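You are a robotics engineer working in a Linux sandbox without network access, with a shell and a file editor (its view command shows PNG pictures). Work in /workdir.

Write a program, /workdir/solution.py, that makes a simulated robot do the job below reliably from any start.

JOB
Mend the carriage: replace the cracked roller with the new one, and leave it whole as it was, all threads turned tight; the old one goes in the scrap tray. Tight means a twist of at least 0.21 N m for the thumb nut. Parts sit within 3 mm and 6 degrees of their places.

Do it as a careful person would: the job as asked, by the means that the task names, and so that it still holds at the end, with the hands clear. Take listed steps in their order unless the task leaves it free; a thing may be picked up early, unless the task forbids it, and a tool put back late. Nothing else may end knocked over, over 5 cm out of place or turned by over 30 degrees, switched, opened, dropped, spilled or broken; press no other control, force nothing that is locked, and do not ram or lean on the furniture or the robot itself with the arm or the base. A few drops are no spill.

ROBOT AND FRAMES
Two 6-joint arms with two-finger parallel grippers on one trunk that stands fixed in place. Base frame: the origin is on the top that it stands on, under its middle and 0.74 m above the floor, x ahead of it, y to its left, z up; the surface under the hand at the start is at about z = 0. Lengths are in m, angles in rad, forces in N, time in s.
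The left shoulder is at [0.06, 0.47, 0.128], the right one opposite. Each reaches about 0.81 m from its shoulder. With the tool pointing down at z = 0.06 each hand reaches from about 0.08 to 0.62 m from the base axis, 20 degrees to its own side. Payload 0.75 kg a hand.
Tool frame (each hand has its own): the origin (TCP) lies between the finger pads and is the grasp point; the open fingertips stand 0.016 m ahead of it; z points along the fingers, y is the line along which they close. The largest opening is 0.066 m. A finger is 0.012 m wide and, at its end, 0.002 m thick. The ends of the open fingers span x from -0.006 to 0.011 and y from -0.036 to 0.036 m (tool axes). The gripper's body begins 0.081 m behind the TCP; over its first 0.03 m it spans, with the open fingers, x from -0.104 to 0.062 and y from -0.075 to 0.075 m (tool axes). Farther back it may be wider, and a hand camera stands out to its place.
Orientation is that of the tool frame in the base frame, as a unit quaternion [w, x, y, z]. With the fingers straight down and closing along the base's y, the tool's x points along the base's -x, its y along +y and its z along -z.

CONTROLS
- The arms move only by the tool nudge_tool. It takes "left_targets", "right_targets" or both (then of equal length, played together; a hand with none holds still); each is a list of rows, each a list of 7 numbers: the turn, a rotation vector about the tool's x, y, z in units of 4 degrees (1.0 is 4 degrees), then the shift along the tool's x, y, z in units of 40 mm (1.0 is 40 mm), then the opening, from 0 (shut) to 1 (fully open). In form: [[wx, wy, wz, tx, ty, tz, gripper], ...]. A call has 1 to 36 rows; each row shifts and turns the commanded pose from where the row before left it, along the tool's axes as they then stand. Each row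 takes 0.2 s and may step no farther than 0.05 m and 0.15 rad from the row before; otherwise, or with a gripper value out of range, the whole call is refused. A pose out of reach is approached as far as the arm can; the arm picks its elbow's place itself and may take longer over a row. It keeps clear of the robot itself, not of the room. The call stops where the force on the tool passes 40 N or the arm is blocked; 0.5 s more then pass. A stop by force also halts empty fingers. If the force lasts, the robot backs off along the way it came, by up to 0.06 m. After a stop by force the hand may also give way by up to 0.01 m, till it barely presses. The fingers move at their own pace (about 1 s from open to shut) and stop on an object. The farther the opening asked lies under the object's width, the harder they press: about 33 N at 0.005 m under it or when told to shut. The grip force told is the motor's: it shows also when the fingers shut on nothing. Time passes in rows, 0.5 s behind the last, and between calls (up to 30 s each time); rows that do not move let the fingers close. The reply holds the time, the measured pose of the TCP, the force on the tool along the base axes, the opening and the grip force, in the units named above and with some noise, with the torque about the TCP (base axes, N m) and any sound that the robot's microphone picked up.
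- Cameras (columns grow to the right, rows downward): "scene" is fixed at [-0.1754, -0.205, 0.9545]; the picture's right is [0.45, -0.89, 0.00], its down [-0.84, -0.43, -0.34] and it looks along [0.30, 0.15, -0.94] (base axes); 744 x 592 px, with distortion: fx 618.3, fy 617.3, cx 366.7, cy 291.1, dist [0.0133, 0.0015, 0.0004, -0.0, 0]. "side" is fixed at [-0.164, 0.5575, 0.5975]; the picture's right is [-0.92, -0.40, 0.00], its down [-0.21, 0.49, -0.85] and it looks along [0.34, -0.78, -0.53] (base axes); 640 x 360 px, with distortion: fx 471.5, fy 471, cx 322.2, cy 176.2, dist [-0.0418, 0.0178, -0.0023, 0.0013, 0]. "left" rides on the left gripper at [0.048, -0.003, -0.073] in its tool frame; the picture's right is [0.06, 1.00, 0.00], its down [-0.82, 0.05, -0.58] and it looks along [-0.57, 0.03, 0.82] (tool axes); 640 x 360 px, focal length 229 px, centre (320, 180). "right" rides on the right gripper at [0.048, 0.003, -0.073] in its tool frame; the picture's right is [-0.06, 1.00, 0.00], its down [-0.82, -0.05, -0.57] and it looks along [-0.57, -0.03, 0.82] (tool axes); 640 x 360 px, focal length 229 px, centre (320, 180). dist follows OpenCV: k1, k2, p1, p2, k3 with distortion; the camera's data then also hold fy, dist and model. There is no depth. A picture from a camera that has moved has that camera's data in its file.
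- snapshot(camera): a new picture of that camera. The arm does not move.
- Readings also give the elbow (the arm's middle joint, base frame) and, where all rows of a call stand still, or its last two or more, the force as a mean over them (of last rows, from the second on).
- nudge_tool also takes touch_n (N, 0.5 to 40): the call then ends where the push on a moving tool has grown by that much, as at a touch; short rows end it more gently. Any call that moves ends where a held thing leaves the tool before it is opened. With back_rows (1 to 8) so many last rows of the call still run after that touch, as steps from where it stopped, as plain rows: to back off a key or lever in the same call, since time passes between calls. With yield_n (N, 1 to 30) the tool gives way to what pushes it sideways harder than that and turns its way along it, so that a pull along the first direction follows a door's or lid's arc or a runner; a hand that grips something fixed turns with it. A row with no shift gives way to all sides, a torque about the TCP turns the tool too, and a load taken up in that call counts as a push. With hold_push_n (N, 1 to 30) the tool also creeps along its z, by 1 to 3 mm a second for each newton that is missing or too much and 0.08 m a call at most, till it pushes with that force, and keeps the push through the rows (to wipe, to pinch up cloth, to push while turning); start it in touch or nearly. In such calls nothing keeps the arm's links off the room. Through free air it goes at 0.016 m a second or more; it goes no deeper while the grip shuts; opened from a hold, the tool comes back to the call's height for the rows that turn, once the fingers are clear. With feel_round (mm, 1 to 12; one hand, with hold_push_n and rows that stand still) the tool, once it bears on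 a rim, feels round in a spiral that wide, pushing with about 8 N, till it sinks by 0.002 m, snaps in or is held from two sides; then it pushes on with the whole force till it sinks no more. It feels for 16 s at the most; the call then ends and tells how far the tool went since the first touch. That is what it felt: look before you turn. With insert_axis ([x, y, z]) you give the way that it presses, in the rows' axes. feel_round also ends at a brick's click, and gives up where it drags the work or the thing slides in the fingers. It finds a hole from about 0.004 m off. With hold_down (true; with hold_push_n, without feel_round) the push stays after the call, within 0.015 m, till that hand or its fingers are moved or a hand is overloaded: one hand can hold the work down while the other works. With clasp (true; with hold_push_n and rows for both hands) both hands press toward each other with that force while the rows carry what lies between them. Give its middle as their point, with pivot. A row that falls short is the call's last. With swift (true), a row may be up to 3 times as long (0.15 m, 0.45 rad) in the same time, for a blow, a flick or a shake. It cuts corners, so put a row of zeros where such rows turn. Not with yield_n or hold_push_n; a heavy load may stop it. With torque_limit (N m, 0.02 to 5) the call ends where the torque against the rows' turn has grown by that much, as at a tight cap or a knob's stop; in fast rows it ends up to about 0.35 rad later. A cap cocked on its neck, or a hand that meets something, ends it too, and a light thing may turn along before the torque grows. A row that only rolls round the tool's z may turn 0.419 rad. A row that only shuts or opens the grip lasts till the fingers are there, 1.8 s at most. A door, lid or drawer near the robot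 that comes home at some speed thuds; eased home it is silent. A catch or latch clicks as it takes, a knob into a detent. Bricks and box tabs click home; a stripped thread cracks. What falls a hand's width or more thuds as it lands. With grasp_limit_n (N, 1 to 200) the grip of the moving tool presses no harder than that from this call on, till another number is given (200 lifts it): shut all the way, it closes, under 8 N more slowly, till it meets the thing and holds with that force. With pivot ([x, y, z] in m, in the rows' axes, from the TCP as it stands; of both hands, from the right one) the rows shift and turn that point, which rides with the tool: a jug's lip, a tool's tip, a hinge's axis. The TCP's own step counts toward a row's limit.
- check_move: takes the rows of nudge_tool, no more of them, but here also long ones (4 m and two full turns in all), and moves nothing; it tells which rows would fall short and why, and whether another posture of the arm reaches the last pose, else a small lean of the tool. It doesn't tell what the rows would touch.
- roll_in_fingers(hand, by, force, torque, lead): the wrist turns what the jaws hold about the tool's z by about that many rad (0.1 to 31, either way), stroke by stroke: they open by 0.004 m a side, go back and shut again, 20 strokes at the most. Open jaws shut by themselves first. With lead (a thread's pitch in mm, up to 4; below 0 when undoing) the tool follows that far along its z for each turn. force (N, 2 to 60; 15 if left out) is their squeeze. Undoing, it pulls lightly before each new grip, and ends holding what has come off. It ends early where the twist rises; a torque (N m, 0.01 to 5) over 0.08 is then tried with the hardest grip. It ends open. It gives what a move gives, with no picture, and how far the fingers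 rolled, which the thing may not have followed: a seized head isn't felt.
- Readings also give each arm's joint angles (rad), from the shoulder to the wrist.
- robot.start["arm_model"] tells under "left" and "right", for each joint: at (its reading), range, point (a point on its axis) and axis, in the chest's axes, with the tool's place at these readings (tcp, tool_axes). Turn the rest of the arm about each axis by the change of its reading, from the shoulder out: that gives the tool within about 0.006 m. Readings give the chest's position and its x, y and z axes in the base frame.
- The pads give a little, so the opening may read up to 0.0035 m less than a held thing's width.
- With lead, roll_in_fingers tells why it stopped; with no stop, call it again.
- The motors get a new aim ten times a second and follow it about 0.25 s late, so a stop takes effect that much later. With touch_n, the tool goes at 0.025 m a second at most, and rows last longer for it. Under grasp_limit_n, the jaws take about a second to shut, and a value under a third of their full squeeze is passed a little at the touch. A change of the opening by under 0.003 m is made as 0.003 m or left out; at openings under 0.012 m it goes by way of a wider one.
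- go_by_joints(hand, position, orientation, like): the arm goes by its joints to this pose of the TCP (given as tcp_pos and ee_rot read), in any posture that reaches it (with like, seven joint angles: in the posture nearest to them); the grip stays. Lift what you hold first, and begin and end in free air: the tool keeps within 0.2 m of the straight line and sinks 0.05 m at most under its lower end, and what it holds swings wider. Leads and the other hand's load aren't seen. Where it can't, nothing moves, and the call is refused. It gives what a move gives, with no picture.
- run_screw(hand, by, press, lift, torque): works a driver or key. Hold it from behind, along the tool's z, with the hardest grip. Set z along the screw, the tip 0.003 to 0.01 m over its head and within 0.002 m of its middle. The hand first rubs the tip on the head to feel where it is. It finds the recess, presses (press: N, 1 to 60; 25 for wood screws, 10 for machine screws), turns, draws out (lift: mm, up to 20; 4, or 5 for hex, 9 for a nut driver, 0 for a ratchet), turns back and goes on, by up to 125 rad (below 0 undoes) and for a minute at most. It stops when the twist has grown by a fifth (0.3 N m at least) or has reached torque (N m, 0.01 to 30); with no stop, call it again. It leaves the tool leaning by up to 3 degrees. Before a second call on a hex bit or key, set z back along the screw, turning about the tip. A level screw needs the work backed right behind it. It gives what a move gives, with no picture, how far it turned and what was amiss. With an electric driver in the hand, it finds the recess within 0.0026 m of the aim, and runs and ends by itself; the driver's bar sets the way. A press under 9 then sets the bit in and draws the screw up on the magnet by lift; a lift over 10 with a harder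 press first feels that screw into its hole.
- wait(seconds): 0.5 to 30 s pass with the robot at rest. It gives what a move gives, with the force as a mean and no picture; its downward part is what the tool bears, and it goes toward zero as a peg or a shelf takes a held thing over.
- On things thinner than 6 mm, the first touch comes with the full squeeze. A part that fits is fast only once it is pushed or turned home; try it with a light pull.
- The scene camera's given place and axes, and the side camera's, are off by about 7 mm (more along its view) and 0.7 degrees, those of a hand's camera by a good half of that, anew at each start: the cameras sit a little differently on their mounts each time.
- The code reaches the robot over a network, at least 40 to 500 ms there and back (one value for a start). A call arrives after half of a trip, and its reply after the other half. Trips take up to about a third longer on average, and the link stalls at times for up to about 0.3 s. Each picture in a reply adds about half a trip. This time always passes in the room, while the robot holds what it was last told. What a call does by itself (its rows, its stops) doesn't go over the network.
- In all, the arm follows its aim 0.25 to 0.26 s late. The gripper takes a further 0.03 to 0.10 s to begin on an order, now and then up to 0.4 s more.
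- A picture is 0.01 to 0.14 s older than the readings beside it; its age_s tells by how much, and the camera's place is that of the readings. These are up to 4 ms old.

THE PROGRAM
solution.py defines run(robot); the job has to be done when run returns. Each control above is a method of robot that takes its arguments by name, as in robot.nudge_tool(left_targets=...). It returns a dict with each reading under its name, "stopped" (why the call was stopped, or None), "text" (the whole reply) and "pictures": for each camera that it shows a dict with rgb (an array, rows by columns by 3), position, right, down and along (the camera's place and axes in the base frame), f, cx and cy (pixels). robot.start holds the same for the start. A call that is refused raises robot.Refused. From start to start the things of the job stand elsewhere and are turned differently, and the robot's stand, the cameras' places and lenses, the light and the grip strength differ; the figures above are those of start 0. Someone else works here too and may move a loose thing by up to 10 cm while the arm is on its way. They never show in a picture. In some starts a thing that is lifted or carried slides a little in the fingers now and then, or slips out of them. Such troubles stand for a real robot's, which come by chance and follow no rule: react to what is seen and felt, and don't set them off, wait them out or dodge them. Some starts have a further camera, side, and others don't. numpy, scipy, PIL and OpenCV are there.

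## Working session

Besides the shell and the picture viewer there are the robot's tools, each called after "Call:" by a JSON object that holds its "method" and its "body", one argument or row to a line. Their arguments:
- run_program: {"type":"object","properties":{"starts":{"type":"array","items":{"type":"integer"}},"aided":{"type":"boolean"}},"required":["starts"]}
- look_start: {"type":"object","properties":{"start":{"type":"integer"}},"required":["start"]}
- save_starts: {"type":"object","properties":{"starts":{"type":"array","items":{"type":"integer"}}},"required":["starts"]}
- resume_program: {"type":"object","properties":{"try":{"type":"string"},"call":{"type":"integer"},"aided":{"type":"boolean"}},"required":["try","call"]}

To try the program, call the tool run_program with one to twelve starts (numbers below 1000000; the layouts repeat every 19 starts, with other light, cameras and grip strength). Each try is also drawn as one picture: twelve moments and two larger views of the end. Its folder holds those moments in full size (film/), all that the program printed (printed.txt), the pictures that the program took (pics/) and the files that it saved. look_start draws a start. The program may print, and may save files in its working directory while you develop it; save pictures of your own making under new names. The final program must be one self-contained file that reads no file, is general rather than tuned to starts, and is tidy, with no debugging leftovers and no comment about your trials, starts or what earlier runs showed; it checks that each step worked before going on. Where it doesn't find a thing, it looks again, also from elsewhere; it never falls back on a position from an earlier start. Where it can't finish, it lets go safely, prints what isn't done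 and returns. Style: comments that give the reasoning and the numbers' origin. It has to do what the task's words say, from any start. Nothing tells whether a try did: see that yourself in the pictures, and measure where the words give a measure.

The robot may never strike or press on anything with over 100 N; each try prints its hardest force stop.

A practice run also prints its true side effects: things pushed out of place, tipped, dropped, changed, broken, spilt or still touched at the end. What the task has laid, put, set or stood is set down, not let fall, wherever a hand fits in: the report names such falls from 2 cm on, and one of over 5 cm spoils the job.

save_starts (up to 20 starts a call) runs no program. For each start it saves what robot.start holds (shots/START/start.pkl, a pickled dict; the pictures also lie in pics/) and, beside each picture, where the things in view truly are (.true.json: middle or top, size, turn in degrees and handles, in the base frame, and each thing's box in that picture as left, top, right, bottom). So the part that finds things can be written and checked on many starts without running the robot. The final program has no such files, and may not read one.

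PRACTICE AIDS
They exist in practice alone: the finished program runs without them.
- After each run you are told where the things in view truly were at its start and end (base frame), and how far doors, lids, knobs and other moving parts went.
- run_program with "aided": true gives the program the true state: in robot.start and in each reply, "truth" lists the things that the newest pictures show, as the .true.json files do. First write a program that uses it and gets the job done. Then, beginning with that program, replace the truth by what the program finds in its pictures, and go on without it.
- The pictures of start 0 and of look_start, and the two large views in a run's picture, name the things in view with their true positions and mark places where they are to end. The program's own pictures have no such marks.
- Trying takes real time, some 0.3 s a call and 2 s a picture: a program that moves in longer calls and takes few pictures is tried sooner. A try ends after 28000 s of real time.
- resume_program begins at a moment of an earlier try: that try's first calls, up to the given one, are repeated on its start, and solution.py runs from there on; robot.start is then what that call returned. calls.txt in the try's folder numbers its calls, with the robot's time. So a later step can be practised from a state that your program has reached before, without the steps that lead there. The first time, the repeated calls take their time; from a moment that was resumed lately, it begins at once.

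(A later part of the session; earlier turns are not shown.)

```bash
cd /workdir/runs; python3 -c "
from PIL import Image, ImageDraw
import glob
W=Image.new('RGB',(4*420,3*334))
for i,s in enumerate(range(298,310)):
    f=sorted(glob.glob(f'036_start{s}/film/*'))[-1]
    m=Image.open(f).convert('RGB').resize((420,334),Image.LANCZOS)
    ImageDraw.Draw(m).text((4,4),str(s),fill=(255,255,0))
    W.paste(m,((i%4)*420,(i//4)*334))
W.save('/tmp/ends036.png')
fs=sorted(glob.glob('036_start303/pics/*_left.png')); print([f.split('/')[-1][:3] for f in fs]); print([f.split('/')[-1] for f in sorted(glob.glob('036_start303/pics/*_scene.png'))])
"; cmp /workdir/solution.py /tmp/final_v5.py && echo same; cmp 036_start303/solution.py /tmp/final_v5.py && echo same
```

```text
['000', '008', '012', '146', '208', '211', '218', '221', '227', '230', '238', '242', '247', '250', '258', '261', '266', '324', '334', '338', '346', '348', '352', '355', '361', '367', '370', '378', '381', '390', '397', '401', '615', '621', '624', '631', '641', '645', '648', '688', '746']
['000_scene.png', '004_scene.png', '364_scene.png']
same
same
```

View /tmp/ends036.png

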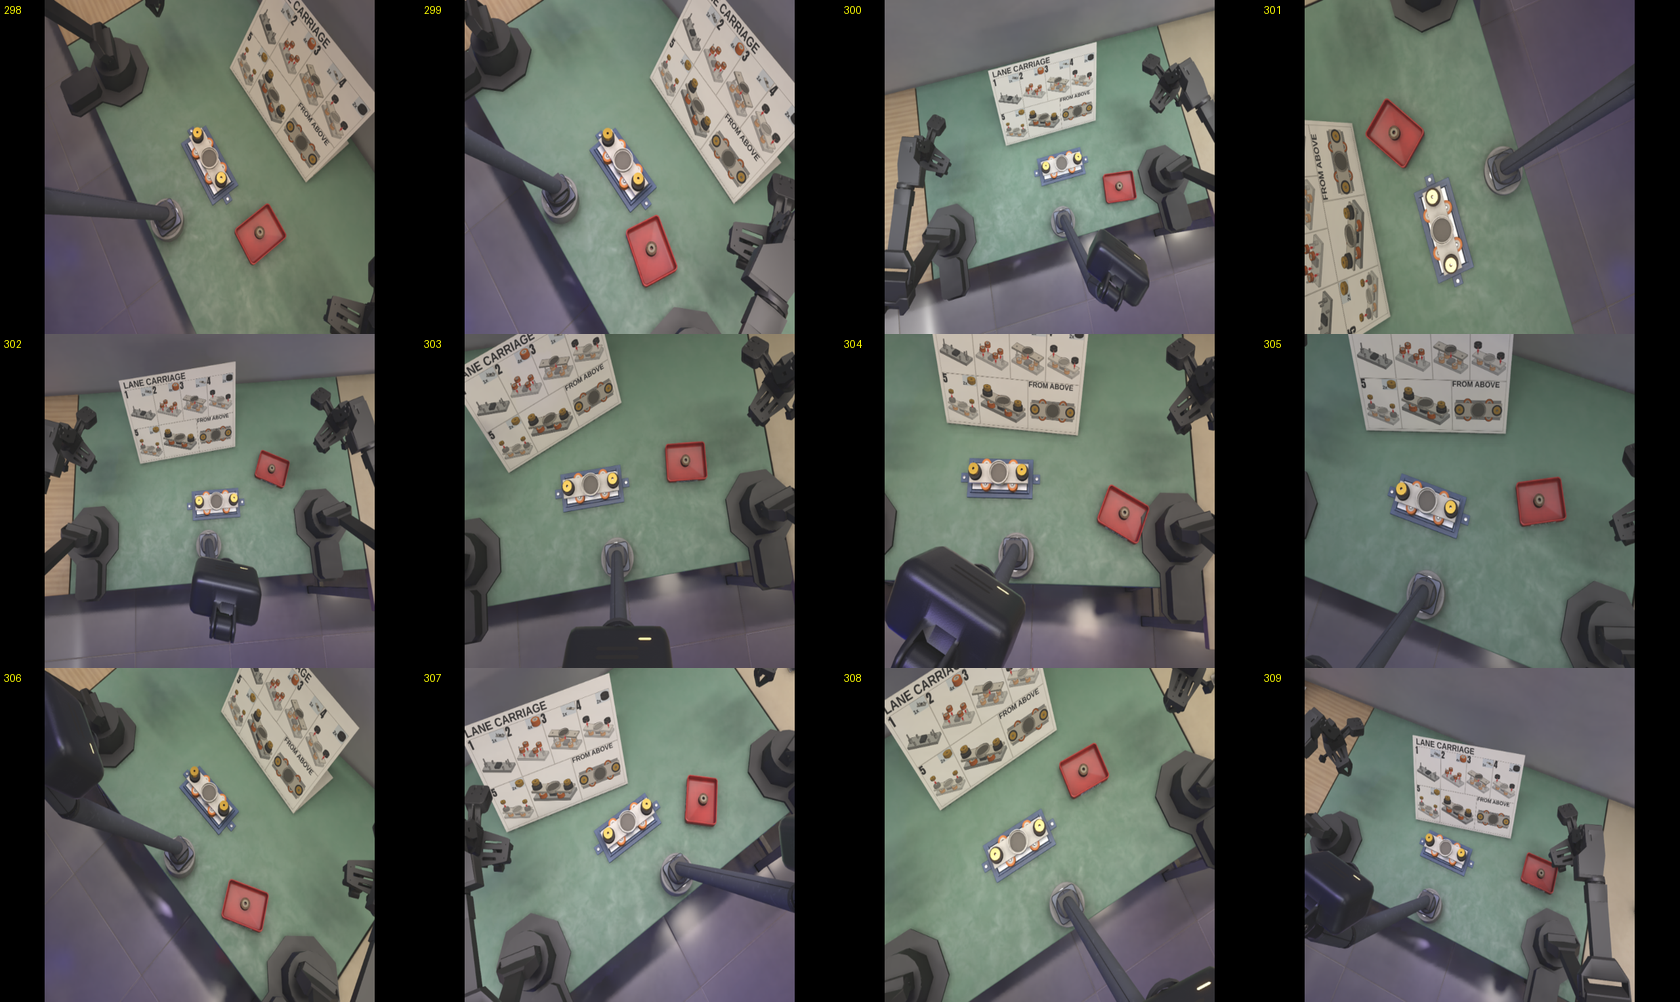

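View /workdir/runs/036_start303/film.png

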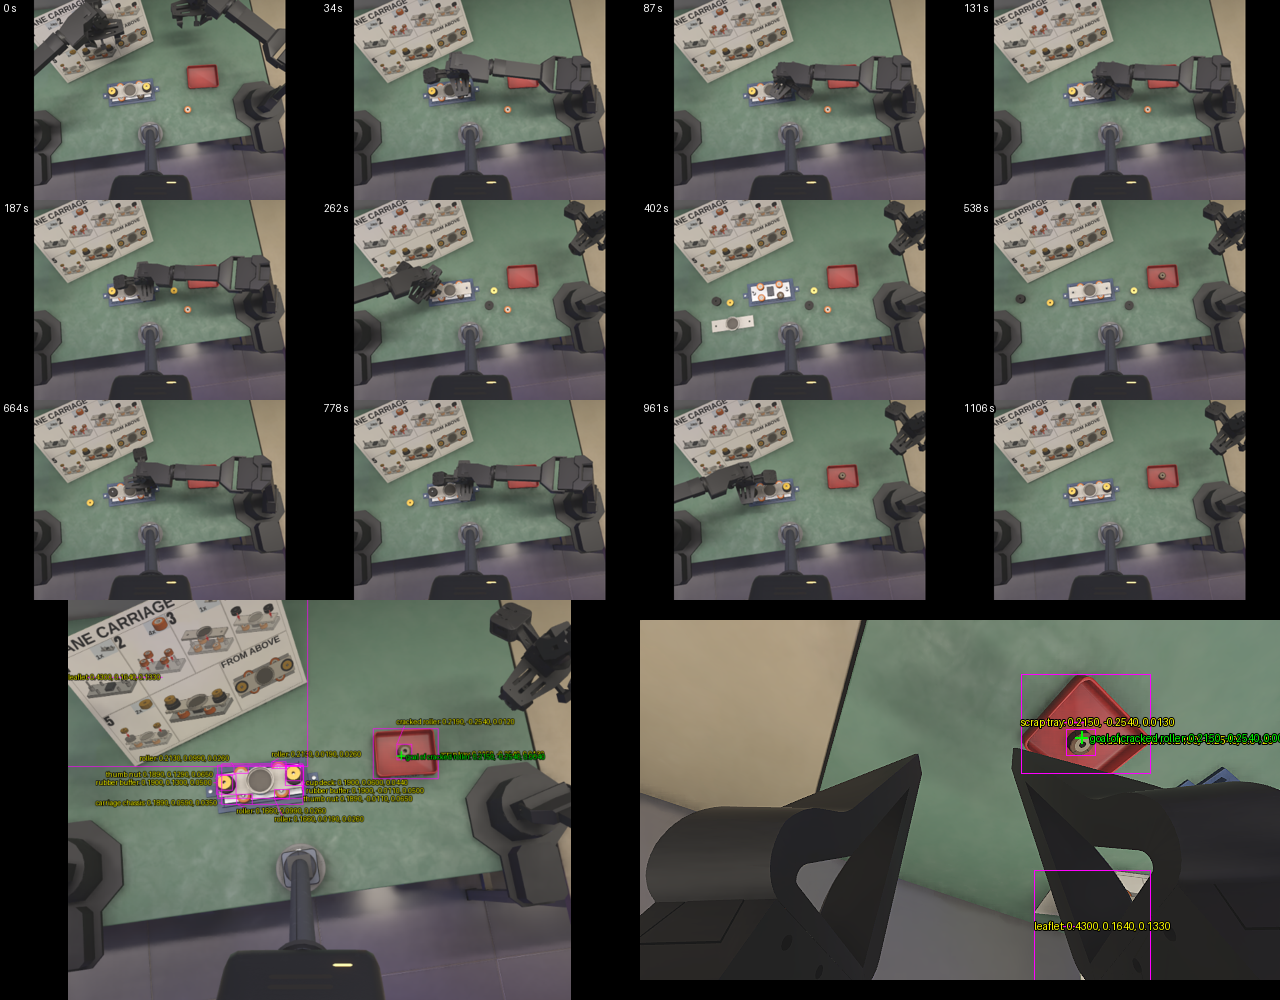

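```bash
cd /workdir/runs/036_start303/pics; python3 -c "
from PIL import Image, ImageDraw
fs=['355_left','361_left','367_left','370_left','378_left','381_left','390_left','397_left','401_left']
W=Image.new('RGB',(1920,1080))
for i,f in enumerate(fs):
    m=Image.open(f+'.png').convert('RGB'); ImageDraw.Draw(m).text((4,4),f,fill=(255,255,0)); W.paste(m,((i%3)*640,(i//3)*360))
W.save('/tmp/m303.png')"
```

```text
(no output)
```

View /tmp/m303.png

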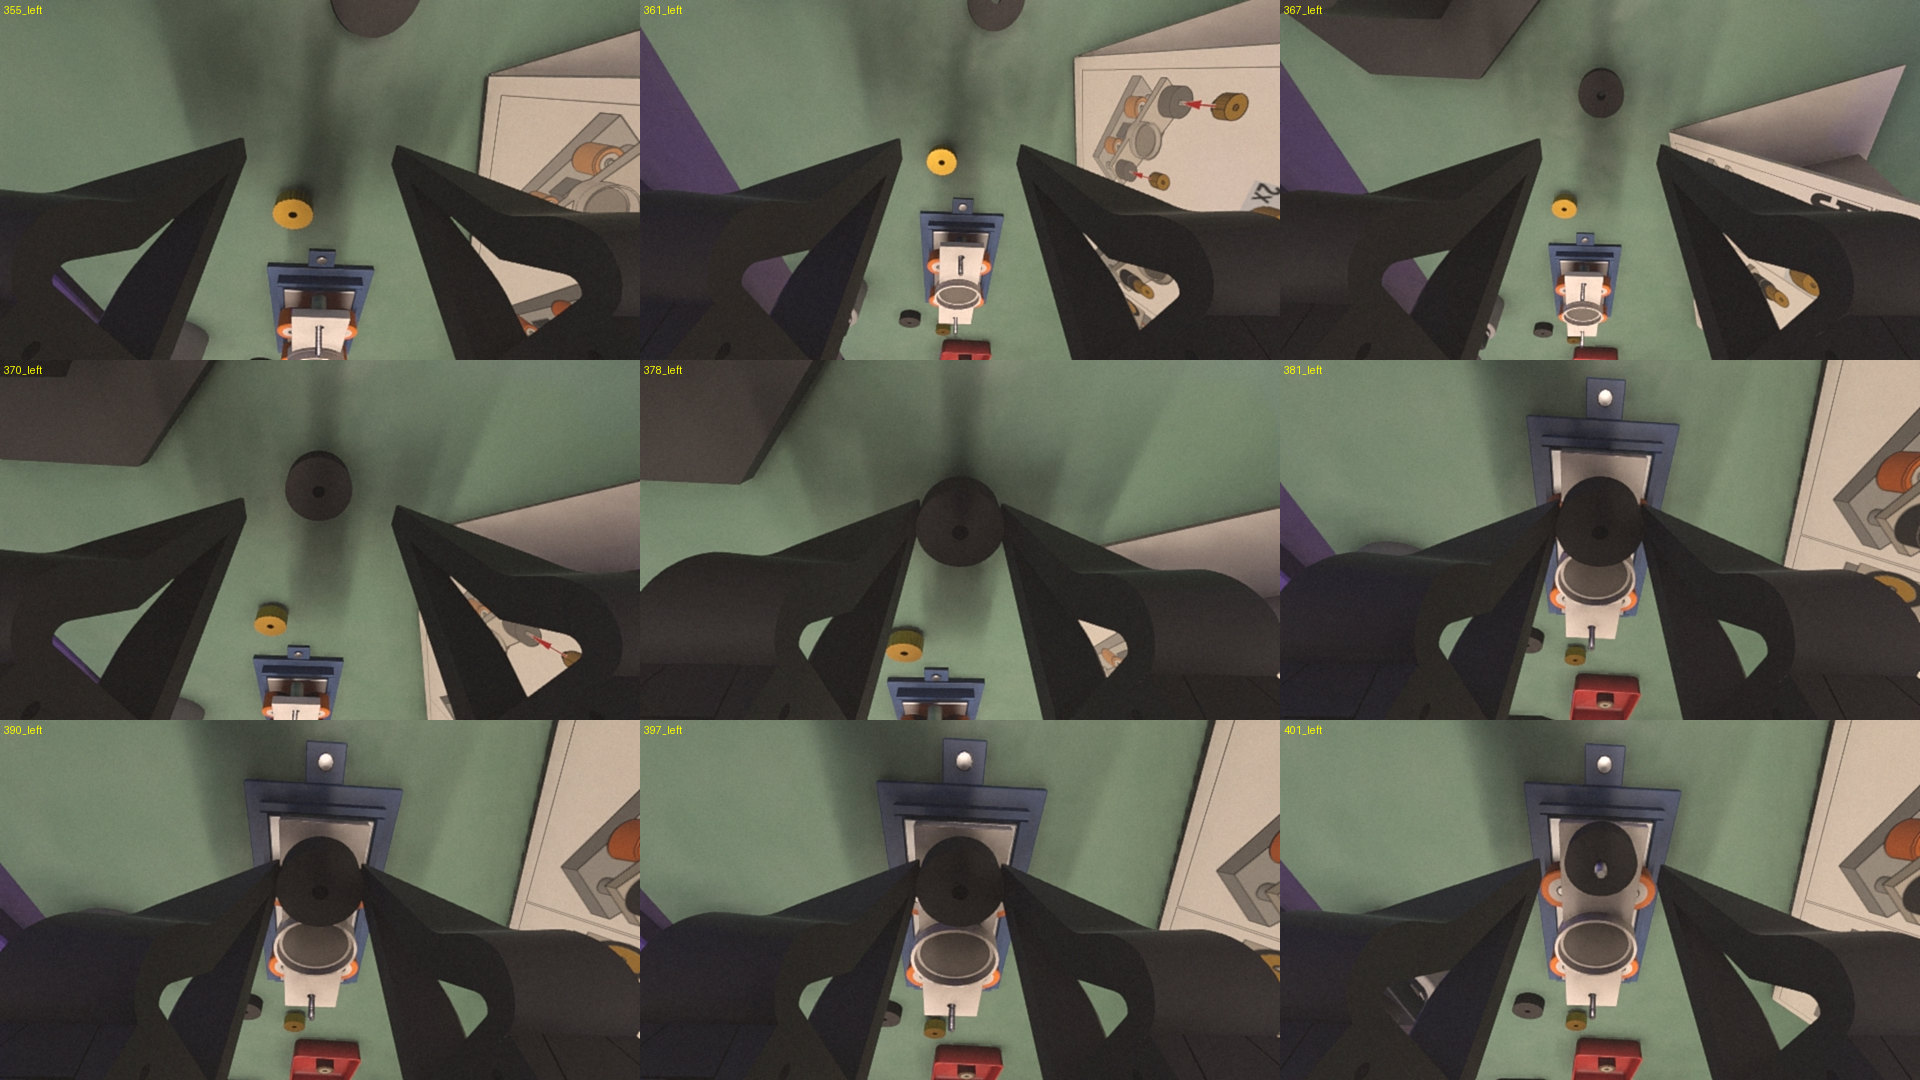

